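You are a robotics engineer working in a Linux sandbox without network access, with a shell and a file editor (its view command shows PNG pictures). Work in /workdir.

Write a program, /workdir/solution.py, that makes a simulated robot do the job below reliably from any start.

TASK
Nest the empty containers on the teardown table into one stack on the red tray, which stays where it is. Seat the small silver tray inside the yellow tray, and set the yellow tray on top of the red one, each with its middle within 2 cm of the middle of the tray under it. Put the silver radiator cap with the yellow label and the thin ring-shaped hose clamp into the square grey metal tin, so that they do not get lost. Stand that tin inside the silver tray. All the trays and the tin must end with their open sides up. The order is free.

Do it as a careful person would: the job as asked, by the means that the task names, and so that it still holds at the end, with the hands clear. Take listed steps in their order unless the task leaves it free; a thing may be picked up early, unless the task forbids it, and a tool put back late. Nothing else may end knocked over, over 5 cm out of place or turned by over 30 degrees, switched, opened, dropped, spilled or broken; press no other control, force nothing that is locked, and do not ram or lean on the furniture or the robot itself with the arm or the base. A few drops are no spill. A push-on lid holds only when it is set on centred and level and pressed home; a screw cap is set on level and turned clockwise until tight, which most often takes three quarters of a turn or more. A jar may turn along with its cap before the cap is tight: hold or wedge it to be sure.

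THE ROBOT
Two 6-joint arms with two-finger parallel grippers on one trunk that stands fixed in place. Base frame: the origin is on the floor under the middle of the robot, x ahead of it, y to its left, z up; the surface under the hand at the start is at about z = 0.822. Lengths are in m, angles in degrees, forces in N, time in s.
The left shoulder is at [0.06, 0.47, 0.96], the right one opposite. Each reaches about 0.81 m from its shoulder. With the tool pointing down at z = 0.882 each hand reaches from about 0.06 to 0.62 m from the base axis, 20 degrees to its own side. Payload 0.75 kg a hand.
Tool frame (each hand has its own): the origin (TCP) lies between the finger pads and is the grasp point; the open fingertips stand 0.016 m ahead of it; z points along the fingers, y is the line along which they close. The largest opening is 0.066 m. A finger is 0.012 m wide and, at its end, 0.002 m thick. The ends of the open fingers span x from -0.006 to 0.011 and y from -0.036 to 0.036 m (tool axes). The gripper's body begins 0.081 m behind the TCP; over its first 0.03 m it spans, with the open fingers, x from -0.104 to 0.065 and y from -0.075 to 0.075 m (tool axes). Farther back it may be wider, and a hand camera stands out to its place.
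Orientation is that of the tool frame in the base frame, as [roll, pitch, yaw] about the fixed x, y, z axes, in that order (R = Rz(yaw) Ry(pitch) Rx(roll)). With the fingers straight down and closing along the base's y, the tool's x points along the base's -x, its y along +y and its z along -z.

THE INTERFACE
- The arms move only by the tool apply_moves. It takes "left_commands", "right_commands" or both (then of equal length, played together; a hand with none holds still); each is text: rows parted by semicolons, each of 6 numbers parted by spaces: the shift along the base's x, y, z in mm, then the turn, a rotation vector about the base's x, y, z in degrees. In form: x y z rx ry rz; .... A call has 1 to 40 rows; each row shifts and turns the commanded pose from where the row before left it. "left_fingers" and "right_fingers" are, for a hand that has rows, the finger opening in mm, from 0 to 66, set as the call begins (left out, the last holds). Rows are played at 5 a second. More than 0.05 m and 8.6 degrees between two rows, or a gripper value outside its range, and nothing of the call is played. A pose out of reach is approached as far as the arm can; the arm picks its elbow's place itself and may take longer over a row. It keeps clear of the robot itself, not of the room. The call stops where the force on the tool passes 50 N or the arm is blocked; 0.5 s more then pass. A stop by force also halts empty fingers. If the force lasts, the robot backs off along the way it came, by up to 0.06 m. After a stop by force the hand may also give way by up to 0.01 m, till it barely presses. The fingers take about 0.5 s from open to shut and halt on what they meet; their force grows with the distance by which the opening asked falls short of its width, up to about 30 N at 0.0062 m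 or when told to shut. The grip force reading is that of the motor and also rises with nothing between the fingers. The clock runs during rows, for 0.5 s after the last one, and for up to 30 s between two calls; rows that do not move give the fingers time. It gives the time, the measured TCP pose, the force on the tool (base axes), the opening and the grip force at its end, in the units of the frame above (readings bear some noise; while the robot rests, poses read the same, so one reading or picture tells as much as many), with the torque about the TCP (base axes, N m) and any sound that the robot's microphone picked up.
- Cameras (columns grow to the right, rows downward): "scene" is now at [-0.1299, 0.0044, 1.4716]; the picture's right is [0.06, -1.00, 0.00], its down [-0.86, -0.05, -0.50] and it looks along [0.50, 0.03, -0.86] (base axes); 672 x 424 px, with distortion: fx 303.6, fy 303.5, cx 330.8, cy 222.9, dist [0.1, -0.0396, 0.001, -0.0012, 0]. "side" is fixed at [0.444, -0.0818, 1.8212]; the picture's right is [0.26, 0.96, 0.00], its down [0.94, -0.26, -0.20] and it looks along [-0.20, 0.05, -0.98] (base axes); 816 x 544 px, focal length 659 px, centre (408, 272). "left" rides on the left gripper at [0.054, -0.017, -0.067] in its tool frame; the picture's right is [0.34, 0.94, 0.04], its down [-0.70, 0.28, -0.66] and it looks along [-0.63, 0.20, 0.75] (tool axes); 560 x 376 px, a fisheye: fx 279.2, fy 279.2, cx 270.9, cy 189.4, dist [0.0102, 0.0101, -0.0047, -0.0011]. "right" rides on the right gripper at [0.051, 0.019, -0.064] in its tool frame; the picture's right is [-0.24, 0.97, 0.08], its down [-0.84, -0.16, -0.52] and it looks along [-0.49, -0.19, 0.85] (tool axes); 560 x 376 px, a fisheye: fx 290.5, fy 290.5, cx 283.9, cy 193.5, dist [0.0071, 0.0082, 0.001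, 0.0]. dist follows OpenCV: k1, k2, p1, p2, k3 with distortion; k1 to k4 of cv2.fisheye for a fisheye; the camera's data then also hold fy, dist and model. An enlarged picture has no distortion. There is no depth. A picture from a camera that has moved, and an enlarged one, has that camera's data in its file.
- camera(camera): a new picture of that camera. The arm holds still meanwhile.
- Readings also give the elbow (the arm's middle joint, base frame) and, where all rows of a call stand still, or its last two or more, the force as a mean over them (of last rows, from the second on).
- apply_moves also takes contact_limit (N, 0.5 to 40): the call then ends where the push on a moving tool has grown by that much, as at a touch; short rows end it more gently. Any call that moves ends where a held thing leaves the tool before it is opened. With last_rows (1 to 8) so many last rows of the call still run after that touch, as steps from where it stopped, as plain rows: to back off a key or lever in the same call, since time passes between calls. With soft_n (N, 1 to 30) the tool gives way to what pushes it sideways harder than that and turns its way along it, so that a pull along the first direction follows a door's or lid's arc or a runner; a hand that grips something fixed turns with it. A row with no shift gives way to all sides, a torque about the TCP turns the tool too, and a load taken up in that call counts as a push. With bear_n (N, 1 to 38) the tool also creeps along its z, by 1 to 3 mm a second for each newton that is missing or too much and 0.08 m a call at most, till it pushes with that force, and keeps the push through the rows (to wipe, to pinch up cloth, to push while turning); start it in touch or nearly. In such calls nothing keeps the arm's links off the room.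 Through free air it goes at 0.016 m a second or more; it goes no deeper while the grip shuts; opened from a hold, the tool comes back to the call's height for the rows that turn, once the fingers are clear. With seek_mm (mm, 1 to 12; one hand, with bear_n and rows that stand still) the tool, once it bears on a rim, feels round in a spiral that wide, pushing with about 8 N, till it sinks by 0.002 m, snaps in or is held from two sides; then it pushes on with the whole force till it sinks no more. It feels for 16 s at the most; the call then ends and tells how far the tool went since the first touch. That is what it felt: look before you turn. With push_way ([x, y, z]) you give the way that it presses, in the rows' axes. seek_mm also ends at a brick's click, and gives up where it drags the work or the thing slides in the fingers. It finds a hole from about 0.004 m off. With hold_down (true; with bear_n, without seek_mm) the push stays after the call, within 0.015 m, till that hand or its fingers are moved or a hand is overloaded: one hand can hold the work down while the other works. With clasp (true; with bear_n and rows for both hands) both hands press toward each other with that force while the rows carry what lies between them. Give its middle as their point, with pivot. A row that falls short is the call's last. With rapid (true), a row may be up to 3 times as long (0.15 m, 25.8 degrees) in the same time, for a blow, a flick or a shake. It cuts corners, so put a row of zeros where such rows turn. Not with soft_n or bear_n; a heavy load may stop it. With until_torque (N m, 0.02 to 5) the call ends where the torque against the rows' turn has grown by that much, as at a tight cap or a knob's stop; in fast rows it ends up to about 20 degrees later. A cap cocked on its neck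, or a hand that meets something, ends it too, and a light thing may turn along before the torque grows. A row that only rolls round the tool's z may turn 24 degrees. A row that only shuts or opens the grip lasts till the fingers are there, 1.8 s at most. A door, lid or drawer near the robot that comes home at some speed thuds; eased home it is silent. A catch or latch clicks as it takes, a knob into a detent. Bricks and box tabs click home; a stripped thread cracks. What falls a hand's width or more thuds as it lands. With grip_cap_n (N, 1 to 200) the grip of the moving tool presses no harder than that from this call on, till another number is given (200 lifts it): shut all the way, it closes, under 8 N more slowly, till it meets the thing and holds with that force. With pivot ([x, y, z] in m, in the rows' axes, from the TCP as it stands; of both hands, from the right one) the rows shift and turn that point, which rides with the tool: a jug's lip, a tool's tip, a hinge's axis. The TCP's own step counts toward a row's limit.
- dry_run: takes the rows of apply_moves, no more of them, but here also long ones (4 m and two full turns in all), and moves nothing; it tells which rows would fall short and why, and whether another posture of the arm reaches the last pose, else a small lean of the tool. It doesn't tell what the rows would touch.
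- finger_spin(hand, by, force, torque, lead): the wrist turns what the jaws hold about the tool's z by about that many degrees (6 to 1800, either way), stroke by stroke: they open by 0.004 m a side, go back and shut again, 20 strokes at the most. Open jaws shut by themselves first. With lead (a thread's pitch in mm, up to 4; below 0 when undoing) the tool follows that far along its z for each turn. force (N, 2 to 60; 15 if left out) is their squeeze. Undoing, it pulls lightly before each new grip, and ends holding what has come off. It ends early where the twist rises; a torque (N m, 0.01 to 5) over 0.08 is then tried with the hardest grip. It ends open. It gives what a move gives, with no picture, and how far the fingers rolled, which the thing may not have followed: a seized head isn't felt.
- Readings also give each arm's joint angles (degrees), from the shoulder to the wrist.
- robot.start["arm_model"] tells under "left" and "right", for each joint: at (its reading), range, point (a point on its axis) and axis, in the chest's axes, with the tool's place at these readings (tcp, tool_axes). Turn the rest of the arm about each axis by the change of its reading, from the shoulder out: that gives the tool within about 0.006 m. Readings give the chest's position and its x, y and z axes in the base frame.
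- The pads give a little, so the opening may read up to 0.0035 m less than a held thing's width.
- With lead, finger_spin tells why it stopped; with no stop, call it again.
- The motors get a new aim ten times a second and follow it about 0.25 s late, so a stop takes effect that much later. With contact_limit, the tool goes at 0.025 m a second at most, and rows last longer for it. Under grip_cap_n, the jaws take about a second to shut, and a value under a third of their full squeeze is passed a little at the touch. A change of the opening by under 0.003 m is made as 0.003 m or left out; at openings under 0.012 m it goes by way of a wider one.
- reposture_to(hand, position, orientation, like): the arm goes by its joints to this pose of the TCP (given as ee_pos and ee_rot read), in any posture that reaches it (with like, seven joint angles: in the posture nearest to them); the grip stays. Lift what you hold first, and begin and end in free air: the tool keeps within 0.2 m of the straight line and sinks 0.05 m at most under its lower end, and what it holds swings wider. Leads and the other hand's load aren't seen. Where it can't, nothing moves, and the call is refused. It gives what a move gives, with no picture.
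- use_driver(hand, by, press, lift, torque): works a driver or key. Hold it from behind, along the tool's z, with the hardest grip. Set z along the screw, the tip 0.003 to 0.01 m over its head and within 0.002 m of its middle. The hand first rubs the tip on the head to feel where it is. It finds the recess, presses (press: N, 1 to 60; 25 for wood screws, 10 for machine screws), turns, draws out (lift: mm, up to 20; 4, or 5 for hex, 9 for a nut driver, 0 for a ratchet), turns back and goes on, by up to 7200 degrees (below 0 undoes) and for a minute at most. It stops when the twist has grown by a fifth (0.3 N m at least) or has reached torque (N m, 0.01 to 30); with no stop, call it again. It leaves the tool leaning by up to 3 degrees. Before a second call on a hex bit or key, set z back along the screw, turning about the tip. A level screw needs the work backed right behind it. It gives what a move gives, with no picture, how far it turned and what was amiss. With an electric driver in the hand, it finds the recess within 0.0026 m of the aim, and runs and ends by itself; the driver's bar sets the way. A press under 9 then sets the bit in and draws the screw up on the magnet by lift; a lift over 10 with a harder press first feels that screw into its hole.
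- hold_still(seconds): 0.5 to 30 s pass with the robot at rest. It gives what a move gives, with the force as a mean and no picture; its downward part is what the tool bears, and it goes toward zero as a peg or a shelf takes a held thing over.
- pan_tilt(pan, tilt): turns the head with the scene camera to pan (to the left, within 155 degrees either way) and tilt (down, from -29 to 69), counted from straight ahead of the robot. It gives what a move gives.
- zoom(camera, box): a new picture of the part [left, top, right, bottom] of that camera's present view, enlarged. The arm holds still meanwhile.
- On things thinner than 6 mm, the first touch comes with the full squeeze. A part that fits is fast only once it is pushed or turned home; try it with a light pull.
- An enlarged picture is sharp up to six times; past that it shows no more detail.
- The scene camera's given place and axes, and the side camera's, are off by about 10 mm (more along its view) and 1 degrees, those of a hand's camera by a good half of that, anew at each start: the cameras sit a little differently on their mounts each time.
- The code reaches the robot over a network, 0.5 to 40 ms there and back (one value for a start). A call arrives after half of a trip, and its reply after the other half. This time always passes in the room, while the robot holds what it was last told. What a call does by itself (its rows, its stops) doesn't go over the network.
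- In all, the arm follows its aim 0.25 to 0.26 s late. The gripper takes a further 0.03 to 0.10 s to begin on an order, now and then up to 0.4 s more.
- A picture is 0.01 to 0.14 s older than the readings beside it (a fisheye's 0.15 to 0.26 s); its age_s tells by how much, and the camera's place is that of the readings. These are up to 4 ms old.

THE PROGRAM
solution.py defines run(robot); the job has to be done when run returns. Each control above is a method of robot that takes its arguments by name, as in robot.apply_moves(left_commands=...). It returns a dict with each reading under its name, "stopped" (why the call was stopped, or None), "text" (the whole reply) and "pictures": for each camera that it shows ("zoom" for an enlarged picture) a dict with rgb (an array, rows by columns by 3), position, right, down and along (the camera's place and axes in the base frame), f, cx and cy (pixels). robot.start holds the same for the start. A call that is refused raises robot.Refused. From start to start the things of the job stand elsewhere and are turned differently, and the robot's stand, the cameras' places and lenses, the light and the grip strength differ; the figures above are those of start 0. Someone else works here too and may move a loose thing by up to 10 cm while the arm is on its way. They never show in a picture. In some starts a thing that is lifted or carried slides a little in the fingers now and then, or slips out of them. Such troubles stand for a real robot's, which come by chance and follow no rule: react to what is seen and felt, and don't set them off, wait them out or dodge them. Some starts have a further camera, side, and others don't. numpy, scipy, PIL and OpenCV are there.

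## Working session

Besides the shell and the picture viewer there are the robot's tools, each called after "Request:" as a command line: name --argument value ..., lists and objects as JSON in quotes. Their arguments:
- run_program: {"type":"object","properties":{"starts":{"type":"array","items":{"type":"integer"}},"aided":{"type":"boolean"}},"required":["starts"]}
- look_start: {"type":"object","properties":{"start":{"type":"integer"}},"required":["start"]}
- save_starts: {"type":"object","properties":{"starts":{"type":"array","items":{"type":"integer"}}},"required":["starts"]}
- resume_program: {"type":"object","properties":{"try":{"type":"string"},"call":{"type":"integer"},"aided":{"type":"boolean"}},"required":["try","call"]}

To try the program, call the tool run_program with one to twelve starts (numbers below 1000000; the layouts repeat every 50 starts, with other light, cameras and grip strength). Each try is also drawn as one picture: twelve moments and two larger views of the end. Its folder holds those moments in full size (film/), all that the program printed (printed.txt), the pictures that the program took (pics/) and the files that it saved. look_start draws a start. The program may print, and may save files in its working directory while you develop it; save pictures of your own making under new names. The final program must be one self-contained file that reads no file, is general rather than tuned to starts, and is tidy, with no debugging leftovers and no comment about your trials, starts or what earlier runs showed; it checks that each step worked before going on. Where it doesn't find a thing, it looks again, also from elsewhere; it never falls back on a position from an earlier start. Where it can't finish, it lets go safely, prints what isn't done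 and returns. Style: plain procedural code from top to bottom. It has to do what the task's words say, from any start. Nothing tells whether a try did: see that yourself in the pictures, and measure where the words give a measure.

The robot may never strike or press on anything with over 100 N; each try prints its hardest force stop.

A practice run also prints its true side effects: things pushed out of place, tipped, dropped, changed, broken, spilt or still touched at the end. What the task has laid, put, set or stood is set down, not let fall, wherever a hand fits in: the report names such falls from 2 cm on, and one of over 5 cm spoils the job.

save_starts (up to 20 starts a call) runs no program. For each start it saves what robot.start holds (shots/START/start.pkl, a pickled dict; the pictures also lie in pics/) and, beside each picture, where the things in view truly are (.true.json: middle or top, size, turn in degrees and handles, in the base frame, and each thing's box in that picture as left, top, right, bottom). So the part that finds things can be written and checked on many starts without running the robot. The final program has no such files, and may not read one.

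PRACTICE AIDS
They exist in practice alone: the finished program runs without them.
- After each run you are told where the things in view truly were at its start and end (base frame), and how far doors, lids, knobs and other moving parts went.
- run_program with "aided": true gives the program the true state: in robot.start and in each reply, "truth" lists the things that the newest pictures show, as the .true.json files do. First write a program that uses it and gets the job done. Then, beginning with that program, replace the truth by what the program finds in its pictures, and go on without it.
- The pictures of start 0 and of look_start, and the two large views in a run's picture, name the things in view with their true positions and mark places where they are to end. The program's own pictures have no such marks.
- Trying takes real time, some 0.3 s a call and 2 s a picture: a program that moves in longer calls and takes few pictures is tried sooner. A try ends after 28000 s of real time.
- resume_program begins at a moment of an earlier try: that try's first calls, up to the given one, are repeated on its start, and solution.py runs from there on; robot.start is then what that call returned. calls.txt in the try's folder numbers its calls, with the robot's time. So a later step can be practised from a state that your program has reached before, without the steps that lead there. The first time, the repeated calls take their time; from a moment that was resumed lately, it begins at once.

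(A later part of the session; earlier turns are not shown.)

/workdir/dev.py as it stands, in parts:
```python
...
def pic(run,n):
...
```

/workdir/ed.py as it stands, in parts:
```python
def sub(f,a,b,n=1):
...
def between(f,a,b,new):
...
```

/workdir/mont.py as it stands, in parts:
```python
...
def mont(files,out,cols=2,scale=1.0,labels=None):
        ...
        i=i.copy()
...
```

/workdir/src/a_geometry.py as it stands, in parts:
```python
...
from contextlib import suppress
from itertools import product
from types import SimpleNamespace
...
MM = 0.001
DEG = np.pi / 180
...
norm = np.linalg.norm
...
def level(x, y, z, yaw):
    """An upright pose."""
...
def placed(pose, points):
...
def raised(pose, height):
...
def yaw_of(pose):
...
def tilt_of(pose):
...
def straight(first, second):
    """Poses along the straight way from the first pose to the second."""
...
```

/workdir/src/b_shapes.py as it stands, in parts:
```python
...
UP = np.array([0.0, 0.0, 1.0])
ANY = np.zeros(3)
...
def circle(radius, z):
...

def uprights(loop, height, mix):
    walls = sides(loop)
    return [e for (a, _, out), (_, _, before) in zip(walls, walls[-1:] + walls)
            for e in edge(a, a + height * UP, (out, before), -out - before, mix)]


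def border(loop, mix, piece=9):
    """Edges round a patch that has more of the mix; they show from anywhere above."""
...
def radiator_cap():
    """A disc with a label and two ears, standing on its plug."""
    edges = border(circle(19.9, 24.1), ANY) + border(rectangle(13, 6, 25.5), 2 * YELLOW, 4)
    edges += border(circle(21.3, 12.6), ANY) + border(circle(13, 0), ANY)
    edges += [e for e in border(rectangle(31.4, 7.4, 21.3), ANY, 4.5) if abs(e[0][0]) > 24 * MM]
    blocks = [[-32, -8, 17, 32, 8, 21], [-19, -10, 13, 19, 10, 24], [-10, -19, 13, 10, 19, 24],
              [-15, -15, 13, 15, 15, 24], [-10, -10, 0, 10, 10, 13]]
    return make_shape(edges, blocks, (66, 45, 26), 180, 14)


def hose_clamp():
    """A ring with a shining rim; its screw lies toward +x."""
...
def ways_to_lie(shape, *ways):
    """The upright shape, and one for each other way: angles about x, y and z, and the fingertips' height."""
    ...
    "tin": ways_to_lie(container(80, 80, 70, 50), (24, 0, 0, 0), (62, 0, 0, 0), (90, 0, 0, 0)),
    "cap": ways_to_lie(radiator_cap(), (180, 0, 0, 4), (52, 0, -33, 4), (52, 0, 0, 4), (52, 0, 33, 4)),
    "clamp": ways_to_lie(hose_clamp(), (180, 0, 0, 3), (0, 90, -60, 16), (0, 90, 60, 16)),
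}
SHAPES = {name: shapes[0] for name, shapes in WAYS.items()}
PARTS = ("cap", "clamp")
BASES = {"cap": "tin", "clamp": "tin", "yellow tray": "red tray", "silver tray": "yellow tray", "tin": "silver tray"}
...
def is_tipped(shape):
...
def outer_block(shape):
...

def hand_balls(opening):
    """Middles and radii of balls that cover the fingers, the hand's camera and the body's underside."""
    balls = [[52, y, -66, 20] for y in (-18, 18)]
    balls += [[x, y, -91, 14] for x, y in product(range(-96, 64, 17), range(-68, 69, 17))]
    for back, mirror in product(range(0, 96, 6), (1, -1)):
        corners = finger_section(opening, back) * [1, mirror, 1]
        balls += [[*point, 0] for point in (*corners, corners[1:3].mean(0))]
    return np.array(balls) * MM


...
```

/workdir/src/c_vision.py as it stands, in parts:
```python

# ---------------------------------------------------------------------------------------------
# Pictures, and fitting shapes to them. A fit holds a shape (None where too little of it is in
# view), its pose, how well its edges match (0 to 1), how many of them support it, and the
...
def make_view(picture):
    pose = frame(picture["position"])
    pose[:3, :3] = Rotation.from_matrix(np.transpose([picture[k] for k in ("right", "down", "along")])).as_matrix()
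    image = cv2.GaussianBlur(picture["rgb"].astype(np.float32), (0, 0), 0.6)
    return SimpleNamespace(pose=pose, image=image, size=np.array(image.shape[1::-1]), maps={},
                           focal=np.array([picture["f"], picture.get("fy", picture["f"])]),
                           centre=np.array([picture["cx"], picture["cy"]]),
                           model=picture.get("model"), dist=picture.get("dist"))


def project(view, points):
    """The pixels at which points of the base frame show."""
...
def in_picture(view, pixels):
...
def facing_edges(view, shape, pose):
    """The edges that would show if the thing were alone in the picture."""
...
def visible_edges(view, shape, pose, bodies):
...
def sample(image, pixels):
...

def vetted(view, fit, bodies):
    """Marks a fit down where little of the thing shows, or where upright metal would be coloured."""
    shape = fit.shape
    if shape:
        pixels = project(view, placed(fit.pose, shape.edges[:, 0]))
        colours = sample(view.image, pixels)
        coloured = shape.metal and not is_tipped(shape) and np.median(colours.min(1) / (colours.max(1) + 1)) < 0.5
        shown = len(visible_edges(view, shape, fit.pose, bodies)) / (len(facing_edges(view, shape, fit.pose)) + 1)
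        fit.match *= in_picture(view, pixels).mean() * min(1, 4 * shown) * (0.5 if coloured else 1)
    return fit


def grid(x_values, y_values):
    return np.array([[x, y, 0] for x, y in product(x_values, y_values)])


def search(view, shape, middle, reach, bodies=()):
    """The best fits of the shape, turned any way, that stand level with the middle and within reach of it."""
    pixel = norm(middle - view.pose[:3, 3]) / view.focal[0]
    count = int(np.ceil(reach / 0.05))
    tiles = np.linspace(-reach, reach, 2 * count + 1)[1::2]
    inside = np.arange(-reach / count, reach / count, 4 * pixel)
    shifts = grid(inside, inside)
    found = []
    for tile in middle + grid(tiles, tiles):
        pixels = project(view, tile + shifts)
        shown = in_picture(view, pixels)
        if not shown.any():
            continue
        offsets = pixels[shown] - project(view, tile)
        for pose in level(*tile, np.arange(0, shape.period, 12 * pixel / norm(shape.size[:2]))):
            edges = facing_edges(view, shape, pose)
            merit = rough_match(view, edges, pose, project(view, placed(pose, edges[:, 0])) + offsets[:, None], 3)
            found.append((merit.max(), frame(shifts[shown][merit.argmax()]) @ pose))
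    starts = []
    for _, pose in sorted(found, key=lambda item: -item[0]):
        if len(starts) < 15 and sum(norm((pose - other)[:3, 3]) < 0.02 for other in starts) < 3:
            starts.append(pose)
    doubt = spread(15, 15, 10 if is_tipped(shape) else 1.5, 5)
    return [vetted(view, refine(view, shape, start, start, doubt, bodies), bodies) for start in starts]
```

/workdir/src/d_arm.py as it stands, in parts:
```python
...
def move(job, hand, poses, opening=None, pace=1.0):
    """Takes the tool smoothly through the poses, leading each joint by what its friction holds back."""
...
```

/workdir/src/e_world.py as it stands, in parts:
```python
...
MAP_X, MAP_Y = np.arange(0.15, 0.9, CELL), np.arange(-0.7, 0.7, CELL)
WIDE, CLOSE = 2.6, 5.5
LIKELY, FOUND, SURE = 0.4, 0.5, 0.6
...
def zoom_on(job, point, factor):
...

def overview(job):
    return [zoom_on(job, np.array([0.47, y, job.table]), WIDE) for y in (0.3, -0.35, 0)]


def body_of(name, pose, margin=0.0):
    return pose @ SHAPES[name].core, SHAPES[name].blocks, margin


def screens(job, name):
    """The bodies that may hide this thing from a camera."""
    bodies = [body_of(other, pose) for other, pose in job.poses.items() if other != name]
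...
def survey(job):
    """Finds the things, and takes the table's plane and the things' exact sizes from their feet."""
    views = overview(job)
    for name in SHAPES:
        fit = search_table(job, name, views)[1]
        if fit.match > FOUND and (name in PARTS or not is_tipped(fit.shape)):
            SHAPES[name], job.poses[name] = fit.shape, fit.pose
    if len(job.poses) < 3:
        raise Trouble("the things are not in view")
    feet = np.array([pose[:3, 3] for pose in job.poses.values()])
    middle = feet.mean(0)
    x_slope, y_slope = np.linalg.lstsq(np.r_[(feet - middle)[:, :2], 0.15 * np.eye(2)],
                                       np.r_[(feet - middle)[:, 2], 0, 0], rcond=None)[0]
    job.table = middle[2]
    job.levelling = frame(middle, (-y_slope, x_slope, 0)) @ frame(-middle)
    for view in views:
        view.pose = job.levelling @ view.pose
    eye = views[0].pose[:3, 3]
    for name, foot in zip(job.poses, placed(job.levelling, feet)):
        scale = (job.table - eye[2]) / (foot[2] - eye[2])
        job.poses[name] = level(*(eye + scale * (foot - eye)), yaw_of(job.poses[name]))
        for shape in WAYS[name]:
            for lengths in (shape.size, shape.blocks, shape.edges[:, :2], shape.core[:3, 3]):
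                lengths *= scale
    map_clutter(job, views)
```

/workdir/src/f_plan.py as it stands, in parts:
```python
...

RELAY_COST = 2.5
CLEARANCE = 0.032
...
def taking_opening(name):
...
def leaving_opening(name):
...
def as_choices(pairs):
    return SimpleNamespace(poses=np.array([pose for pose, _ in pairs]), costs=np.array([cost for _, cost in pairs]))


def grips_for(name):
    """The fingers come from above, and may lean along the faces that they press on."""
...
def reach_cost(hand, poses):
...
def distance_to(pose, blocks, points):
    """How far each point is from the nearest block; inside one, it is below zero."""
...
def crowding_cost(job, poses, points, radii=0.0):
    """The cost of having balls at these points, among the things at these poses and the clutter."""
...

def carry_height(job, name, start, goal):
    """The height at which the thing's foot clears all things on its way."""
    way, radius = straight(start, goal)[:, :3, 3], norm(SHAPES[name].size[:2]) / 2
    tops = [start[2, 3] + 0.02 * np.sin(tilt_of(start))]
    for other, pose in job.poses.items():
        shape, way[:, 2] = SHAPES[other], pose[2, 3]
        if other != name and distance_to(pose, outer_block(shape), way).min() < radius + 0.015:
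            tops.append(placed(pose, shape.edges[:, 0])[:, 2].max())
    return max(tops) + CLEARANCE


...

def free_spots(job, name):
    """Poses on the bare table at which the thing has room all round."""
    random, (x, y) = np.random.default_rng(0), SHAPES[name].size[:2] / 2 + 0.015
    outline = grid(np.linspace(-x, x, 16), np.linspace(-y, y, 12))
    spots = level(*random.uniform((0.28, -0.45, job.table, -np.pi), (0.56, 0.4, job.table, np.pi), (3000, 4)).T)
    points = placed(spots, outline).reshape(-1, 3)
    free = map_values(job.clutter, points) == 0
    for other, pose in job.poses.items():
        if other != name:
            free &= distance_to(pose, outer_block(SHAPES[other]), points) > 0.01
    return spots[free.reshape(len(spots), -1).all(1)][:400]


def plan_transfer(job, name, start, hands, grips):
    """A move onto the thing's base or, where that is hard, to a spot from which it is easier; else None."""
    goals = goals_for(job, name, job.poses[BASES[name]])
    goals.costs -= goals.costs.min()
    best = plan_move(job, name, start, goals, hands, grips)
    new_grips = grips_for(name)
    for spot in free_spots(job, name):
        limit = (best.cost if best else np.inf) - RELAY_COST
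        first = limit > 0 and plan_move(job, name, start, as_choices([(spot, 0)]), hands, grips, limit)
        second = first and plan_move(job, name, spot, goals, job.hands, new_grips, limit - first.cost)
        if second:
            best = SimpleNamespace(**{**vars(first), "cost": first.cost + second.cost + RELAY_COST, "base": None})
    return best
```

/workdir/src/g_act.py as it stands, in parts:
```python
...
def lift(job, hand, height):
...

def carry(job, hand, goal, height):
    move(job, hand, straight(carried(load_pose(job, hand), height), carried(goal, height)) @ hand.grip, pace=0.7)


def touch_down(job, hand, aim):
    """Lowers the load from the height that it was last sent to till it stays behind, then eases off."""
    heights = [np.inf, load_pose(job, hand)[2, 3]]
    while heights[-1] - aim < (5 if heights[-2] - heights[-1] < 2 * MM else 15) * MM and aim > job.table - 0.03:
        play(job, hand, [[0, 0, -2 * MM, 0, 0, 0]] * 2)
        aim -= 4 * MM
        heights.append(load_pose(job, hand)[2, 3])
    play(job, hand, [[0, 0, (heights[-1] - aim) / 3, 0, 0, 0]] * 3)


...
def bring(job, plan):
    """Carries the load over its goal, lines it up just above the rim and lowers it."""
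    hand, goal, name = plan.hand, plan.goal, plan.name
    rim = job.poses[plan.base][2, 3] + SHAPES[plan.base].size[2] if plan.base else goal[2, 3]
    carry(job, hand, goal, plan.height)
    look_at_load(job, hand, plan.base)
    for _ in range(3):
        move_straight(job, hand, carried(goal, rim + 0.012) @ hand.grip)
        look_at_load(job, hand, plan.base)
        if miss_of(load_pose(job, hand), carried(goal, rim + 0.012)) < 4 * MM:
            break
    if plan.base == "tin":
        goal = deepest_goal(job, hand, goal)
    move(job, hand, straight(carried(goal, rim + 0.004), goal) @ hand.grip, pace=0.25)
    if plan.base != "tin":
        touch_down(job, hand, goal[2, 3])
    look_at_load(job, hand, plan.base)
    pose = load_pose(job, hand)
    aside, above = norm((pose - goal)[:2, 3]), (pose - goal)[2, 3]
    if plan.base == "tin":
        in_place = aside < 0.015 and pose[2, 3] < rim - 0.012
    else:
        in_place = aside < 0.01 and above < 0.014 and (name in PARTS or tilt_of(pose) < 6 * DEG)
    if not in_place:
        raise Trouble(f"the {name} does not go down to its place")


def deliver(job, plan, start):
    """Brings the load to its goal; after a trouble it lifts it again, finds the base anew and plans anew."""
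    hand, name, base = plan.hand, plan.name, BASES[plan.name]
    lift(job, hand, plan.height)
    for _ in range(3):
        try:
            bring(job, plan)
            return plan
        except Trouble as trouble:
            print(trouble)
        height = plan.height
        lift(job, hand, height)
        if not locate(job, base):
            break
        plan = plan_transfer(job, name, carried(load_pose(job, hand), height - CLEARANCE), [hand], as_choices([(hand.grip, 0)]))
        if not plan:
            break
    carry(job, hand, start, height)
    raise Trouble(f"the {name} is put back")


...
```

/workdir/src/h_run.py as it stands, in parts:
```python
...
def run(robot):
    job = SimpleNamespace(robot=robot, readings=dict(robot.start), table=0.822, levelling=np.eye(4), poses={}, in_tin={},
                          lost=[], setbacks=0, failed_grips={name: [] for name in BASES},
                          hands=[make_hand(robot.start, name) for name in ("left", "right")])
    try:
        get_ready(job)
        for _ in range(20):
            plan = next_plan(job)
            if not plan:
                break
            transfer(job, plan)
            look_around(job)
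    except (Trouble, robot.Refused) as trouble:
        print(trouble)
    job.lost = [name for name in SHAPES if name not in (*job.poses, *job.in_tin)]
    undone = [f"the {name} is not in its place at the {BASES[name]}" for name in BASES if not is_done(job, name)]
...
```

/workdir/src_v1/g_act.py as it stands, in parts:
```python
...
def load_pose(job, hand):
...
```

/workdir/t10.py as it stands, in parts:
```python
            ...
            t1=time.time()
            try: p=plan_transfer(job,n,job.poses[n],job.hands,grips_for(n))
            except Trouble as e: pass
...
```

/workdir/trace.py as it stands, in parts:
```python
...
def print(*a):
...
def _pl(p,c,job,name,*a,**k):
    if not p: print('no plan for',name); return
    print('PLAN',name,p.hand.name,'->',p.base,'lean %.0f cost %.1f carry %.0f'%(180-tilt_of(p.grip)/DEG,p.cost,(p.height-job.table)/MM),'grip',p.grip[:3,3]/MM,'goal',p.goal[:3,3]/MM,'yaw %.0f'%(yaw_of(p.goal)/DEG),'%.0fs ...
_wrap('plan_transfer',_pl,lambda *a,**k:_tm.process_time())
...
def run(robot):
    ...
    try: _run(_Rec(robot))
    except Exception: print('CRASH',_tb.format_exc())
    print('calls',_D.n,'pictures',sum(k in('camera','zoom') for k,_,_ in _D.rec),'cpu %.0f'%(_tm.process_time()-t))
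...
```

View /workdir/v/a.png

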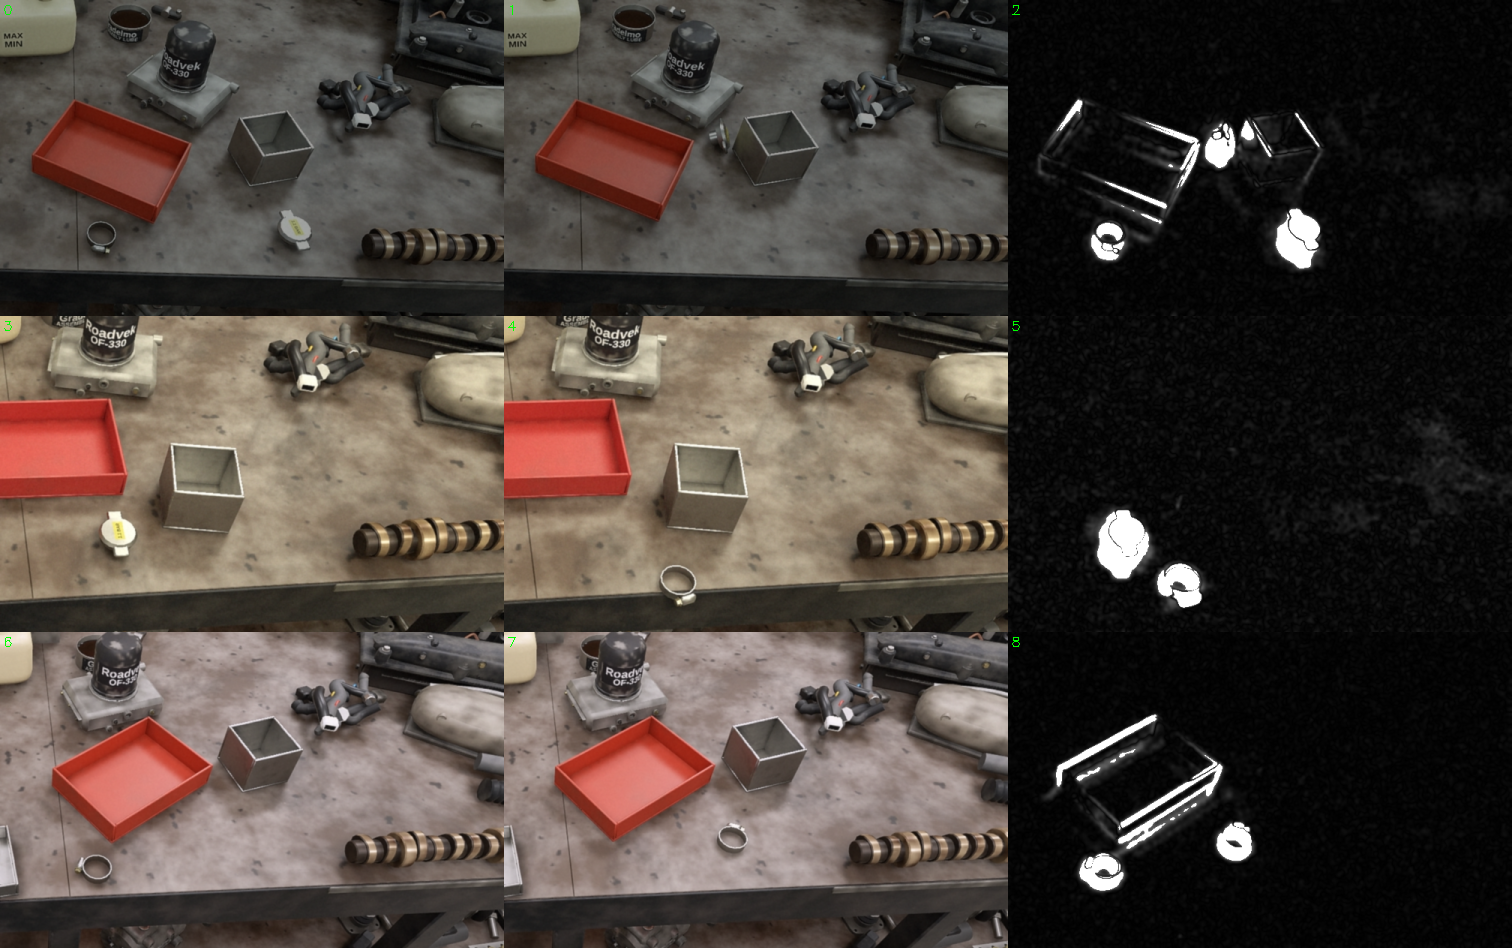

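```bash
cd /workdir && cat > t15.py <<'EOF'
from dev import *
ims=[];labs=[]
for f in sorted(glob.glob(f'runs/{sys.argv[1]}*/log.pkl')):
    run=f.split('/')[1]; L=pickle.load(open(f,'rb'))
    for x in L['fits']:
        if x['kind']=='close' and x['name'] in PARTS and L['rec'][x['n']-1][0]=='camera' and x['px'] is not None:
            m,r=x['px']; k=2.5
            im=cv2.resize(pic(run,x['n'])['rgb'][...,::-1],None,fx=k,fy=k,interpolation=cv2.INTER_CUBIC)
            for a,b in zip(m-0.4*r,m+0.4*r): cv2.line(im,tuple((a*16*k+12).astype(int)),tuple((b*16*k+12).astype(int)),(0,255,0),1,cv2.LINE_AA,4)
            c=(m.mean(0)*k).astype(int); im=cv2.copyMakeBorder(im,150,150,150,150,0); ims.append(im[c[1]:c[1]+300,c[0]:c[0]+300]); labs.append('%s #%d %s %.2f n%d'%(run[9:],x['n'],x['name'],x['match'],len(m)))
mont(ims,'v/a.png',6,1,labs)
EOF
python3 t15.py 009
```

```text
(no output)
```

View /workdir/v/a.png

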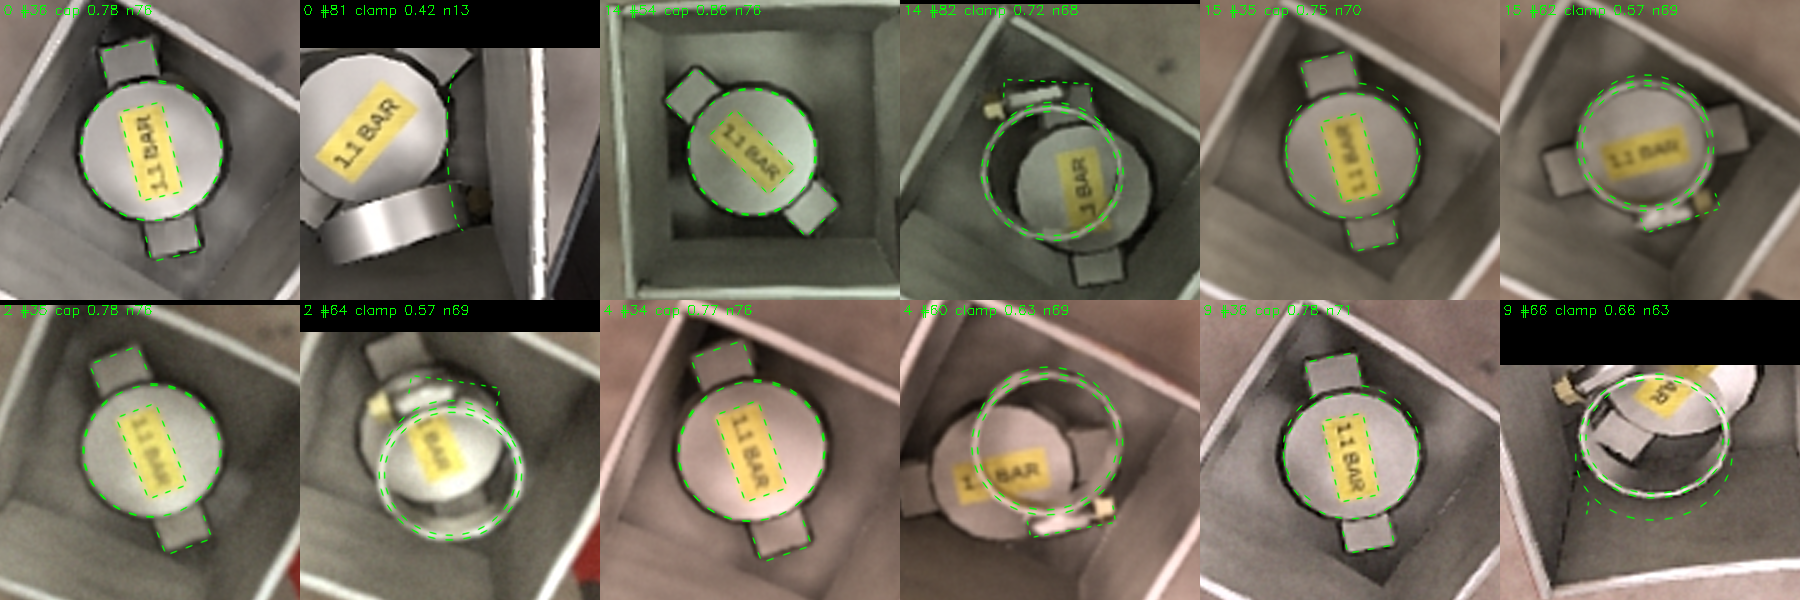

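```bash
cd /workdir && python3 - <<'EOF'
import sys; sys.path.insert(0,'/workdir')
from ed import *
f='b_shapes.py'
sub(f,"def uprights(loop, height, mix):","def uprights(loop, height, mix, piece=9):")
sub(f,"(out, before), -out - before, mix)]","(out, before), -out - before, mix, piece)]")
sub(f,"    edges += border(circle(21.3, 12.6), ANY) + border(circle(13, 0), ANY)\n","    edges += border(circle(21.3, 12.6), ANY) + uprights(circle(21.8, 13.5), 8, ANY, 3)\n    edges += border(circle(13, 0), ANY) + uprights(circle(13, 1), 10, ANY, 3)\n")
sub(f,'''(180, 0, 0, 4), (52, 0, -33, 4), (52, 0, 0, 4), (52, 0, 33, 4)),
    "clamp": ways_to_lie(hose_clamp(), (180, 0, 0, 3), (0, 90, -60, 16), (0, 90, 60, 16)),''','''(180, 0, 0, 4), (56, 0, -28, 4), (56, 0, 0, 4), (56, 0, 28, 4)),
    "clamp": ways_to_lie(hose_clamp()),''')
f='c_vision.py'
sub(f,'''                           model=picture.get("model"), dist=picture.get("dist"))''','''                           model=picture.get("model"), dist=picture.get("dist"),
                           stillness=np.zeros(image.shape[:2], np.float32))''')
between(f,'def vetted','def grid','''def vetted(view, fit, bodies):
    """Marks a fit down where little shows, where metal would be coloured, or where only parallel lines match."""
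    if fit.shape:
        pixels = project(view, placed(fit.pose, fit.shape.edges[:, 0]))
        shown = len(visible_edges(view, fit.shape, fit.pose, bodies)) / (len(facing_edges(view, fit.shape, fit.pose)) + 1)
        fit.match *= in_picture(view, pixels).mean() * min(1, 4 * shown)
        colours, strengths = sample(view.image, pixels), np.linalg.eigvalsh(fit.information[:3, :3]) + 1
        if is_tipped(fit.shape):
            fit.match *= min(1, 5 * strengths[1] / strengths[2]) * (tilt_of(fit.pose) < 20 * DEG)
        elif fit.shape.metal and np.median(colours.min(1) / (colours.max(1) + 1)) < 0.5:
            fit.match *= 0.5
    return fit


''')
sub(f,"        shown = in_picture(view, pixels)\n","        shown = in_picture(view, pixels) & (sample(view.stillness, pixels) * pixel < shape.size[1] / 2)\n")
sub(f,'''# Pictures, and fitting shapes to them. A fit''','''# Pictures, and fitting shapes to them. A view's "stillness" is each pixel's distance from the
# nearest change since the survey: a thing that has moved is looked for only near changes. A fit''')
between(f,'# Pictures, and fitting','# -------','''# Pictures, and fitting shapes to them. A view's "stillness" is each pixel's distance from the
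# nearest change since the survey: a thing that has moved is looked for only near changes.
# A fit holds a shape (None where too little of it is in view), its pose, how well its edges
# match (0 to 1), how many of them support it, and the information that the picture gives about
# the pose (an inverse doubt).
''')
f='e_world.py'
between(f,'def overview','def body_of','''def overview(job):
    """Three views that cover the table, always of the same parts of the scene camera's picture."""
    views = [zoom_on(job, point, WIDE) for point in placed(job.levelling, grid([0.47], [0.3, -0.35, 0]) + TABLE_GUESS * UP)]
    for view, first in zip(views, job.first_views):
        same = abs(cv2.GaussianBlur(view.image - first.image, (0, 0), 2)).max(2) < 12
        view.stillness = cv2.distanceTransform(np.uint8(same), cv2.DIST_L2, 3).clip(0, 1000)
    return views


''')
sub(f,"WIDE, CLOSE","TABLE_GUESS = 0.822\nWIDE, CLOSE")
sub(f,"    views = overview(job)\n    for name in SHAPES:","    views = job.first_views = overview(job)\n    for name in SHAPES:")
sub('h_run.py','''table=0.822, levelling=np.eye(4), poses={}, in_tin={},
                          lost=[],''','''table=TABLE_GUESS, levelling=np.eye(4), first_views=[],
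                          poses={}, in_tin={}, lost=[],''')

f='f_plan.py'
between(f,'def carry_height','def free_spots','''def hand_crowding(job, poses, tool, opening):
    balls = hand_balls(opening)
    return crowding_cost(job, poses, placed(tool, balls[:, :3]), balls[:, 3])


def carried(poses, height):
    return level(poses[..., 0, 3], poses[..., 1, 3], height, yaw_of(poses))


def carry_heights(job, name, start, goal):
    """Heights of the thing's foot along its way: it rises no sooner than it must to clear what comes."""
    way = straight(start, goal)[:, :3, 3]
    radius = norm(SHAPES[name].size[:2]) / 2 + norm(way[1] - way[0]) + 0.02
    tops = np.full(len(way), start[2, 3] + 0.02 * np.sin(tilt_of(start)))
    for other, pose in job.poses.items():
        shape, way[:, 2] = SHAPES[other], pose[2, 3]
        near = (other != name) & (distance_to(pose, outer_block(shape), way) < radius)
        tops = np.maximum(tops, near * placed(pose, shape.edges[:, 0])[:, 2].max())
    return np.maximum.accumulate(tops) + CLEARANCE


def carry_way(start, goal, heights):
    return carried(straight(carried(start, 0), carried(goal, 0)), heights)


def plan_move(job, name, start, goals, hands, grips, limit):
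    """The cheapest hand, grip and goal that take the thing from the start, if they cost under the limit."""
    heights = carry_heights(job, name, start, goals.poses[0])
    ends = [start, carried(start, heights[0]), goals.poses[:, None], carried(goals.poses, heights[-1])[:, None]]
    turning = 0.3 * (1 - np.cos(yaw_of(goals.poses) - yaw_of(start)))
    costs = np.array([sum(reach_cost(hand, end @ grips.poses) for end in ends) for hand in hands])
    costs += grips.costs + (goals.costs + turning)[:, None]
    others = {other: pose for other, pose in job.poses.items() if other != name}
    best = None
    for h, g, k in zip(*np.unravel_index(np.argsort(costs, axis=None), costs.shape)):
        hand, goal, grip, cost = hands[h], goals.poses[g], grips.poses[k], costs[h, g, k]
        if cost >= limit:
            break
        key = (goal @ grip).tobytes()
        if key not in goals.crowding:
            goals.crowding[key] = (hand_crowding(job, others, goal @ grip, leaving_opening(name))
                                   + crowding_cost(job, others, placed(raised(goal, 0.01), SHAPES[name].edges[:, 0])))
        cost += goals.crowding[key]
        if cost < limit:
            cost += reach_cost(hand, carry_way(start, goal, heights) @ grip).max()
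        if cost < limit:
            best = SimpleNamespace(name=name, hand=hand, grip=grip, goal=goal, heights=heights, base=BASES[name], cost=cost)
            limit = cost
    return best


''')
sub(f,'''    return SimpleNamespace(poses=np.array([pose for pose, _ in pairs]), costs=np.array([cost for _, cost in pairs]))''',
'''    poses, costs = zip(*pairs)
    return SimpleNamespace(poses=np.array(poses), costs=np.array(costs, float), crowding={})''')
sub(f,"best = plan_move(job, name, start, goals, hands, grips)","best = plan_move(job, name, start, goals, hands, grips, HIGHEST_COST)")
sub(f,"(best.cost if best else np.inf)","(best.cost if best else HIGHEST_COST)")
sub(f,"RELAY_COST = 2.5","RELAY_COST, HIGHEST_COST = 2.5, 30")
sub('b_shapes.py',"def hand_balls","@cache\ndef hand_balls")
sub('a_geometry.py',"from itertools","from functools import cache\nfrom itertools")
sub('h_run.py','''        grips = grips_for(name)
''','''        grips = grips_for(name)
        grips.costs += [hand_crowding(job, job.poses, tool, taking_opening(name)) for tool in job.poses[name] @ grips.poses]
''')
f='g_act.py'
between(f,'def carry(','def touch_down','''def carry(job, hand, goal, heights):
    move(job, hand, carry_way(load_pose(job, hand), goal, heights) @ hand.grip, pace=0.7)


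''')
sub(f,"carry(job, hand, goal, plan.height)","carry(job, hand, goal, plan.heights)")
sub(f,"    lift(job, hand, plan.height)\n","    lift(job, hand, plan.heights[0])\n")
sub(f,"height = plan.height\n","height = plan.heights[-1]\n")
sub('/workdir/trace.py',"carry %.0f'%(180-tilt_of(p.grip)/DEG,p.cost,(p.height-job.table)/MM)","carry %.0f-%.0f'%(180-tilt_of(p.grip)/DEG,p.cost,*(p.heights[[0,-1]]-job.table)/MM)")
sub('/workdir/t10.py',"try: p=plan_transfer(job,n,job.poses[n],job.hands,grips_for(n))","grips=grips_for(n); grips.costs += [hand_crowding(job, job.poses, tool, taking_opening(n)) for tool in job.poses[n] @ grips.poses]\n            try: p=plan_transfer(job,n,job.poses[n],job.hands,grips)")
sub('/workdir/trace.py',"    except Exception: print('CRASH'","    except KeyboardInterrupt: pass\n    except Exception: print('CRASH'")
EOF
python3 --version; (python3 t10.py 0 15 > a.txt & python3 t10.py 15 30 > b.txt; wait); cat a.txt b.txt | sed 's/ h45//g; s/(0s)//g;s/(1s)//g'
```

```text
Python 3.13.15
0 cap r l14 c0.4 | cla r l0 c0.7 | yel l l14 c0.3 tw10 | sil l l28 c2.2 s0 | tin r l21 c0.4 
1 cap r l0 c0.1 | cla r l0 c0.6 | yel l l35 c2.7 tw-10(2s) | sil r l0 c0.0 s0 | tin r l7 c0.1 
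2 cap r l0 c0.1 | cla r l0 c0.6 | yel l l42 c5.2 tw20 | sil l l0 c4.2 RELAY(4s) | sil r l21 c3.3 s-0(3s) | tin r l7 c0.1 
3 cap r l0 c0.1 | cla r l0 c0.6 | yel l l28 c1.7 tw10 | sil l l35 c4.2 s0(4s) | tin r l7 c0.1 
4 cap r l0 c0.1 | cla r l0 c0.6 | yel l l7 c3.5 RELAY(5s) | yel r l21 c1.0 tw-10 | sil r l0 c0.2 s0 | tin r l0 c0.1 
5 cap r l14 c0.4 | cla r l7 c1.0 | yel l l14 c0.3 tw10 | sil l l21 c1.8 s-0 | tin r l21 c0.6 
6 cap r l0 c0.0 | cla r l0 c0.6 | yel l l35 c2.4 tw10 | sil r l14 c0.3 s0 | tin r l21 c0.5 
7 cap r l7 c0.1(2s) | cla r l7 c0.7 | yel l l35 c3.1 tw-10 | sil r l28 c3.7 s0(4s) | tin r l28 c1.3 
8 cap r l0 c0.0 | cla r l0 c0.7 | yel r l21 c0.7 tw-10 | sil r l0 c0.2 s0 | tin r l0 c0.1 
9 cap r l0 c0.0 | cla r l21 c2.3 | yel l l7 c0.1 tw10 | sil l l21 c1.0 s0 | tin r l35 c2.4 
10 cap r l0 c0.0 | cla r l14 c1.6 | yel l l35 c3.1 tw-10(2s) | sil r l21 c1.0 s0 | tin r l21 c0.5 
11 cap r l0 c0.0 | cla r l0 c0.6 | yel l l21 c0.5 tw10 | sil l l21 c1.3 s-0 | tin r l0 c0.0 
12 cap r l0 c0.0 | cla r l7 c0.6 | yel r l21 c1.3 tw10 | sil l l0 c3.0 RELAY(3s) | sil r l14 c0.4 s0 | tin r l0 c0.1 
13 cap r l0 c0.1 | cla r l7 c0.6 | yel l l28 c2.3 tw-10 | sil l l0 c4.5 RELAY(5s) | sil r l28 c1.7 s0 | tin r l21 c0.4 
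14 cap r l14 c0.5 | cla r l0 c0.6 | yel l l0 c0.0 tw-10 | sil l l0 c0.1 s-0 | tin r l14 c0.2 
15 cap r l0 c0.0 | cla r l0 c0.6 | yel l l0 c7.1 RELAY(3s) | yel l l42 c4.8 tw10(2s) | sil r l21 c1.5 s0 | tin r l0 c0.1 
16 cap r l0 c0.1 | cla r l0 c0.6 | yel l l28 c2.9 tw-10(2s) | sil l l0 c2.6 RELAY(2s) | sil r l7 c0.2 s0 | tin r l21 c0.4 
17 cap r l0 c0.0 | cla r l0 c0.6 | yel l l0 c4.8 RELAY(3s) | yel r l28 c3.3 tw-10(4s) | sil r l7 c0.1 s0 | tin r l0 c0.0 
18 cap r l0 c0.1 | cla r l7 c0.7 | yel l l14 c0.1 tw-10 | sil l l21 c1.0 s0 | tin r l14 c0.2 
19 cap r l0 c0.1 | cla r l0 c0.6 | yel l l42 c4.2 tw10(3s) | sil r l7 c0.2 s0 | tin r l14 c0.2 
20 cap r l7 c0.3 | cla r l0 c0.6 | yel l l21 c0.6 tw-10 | sil l l28 c2.4 s0 | tin r l21 c0.5 
21 cap r l7 c0.1 | cla r l7 c0.8 | yel l l28 c1.4 tw-10 | sil l l0 c3.9 RELAY(3s) | sil r l28 c1.8 s-0 | tin r l14 c0.3 
22 cap r l0 c0.0 | cla r l0 c0.6 | yel l l35 c3.1 tw10(3s) | sil r l14 c0.6 s0 | tin r l7 c0.1 
23 cap r l14 c0.5 | cla r l14 c1.4 | yel l l21 c0.7 tw10 | sil r l21 c1.0 s0 | tin r l28 c1.2 
24 cap r l0 c0.0 | cla r l0 c0.7 | yel l l0 c3.5 RELAY(8s) | yel r l21 c0.7 tw10 | sil r l0 c0.0 s0 | tin r l0 c0.0 
25 cap r l0 c0.0 | cla r l0 c0.6 | yel r l21 c1.0 tw10 | sil r l7 c0.5 s0 | tin r l0 c0.0 
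26 cap r l0 c0.1 | cla r l0 c0.6 | yel l l7 c0.0 tw-10 | sil l l21 c0.8 s0 | tin r l0 c3.7 RELAY(2s) | tin l l28 c1.2 
27 cap r l0 c0.0 | cla r l7 c0.7 | yel l l0 c0.0 tw10 | sil l l7 c0.3 s0 | tin r l28 c1.2 
28 cap r l0 c0.0 | cla r l0 c0.7 | yel l l28 c2.1 tw10 | sil r l7 c0.9 s0 | tin r l7 c0.1 
29 cap r l0 c0.0 | cla r l0 c0.7 | yel l l35 c3.9 tw-10 | sil l l0 c4.7 RELAY(5s) | sil r l28 c2.6 s-0 | tin r l21 c0.5 
```

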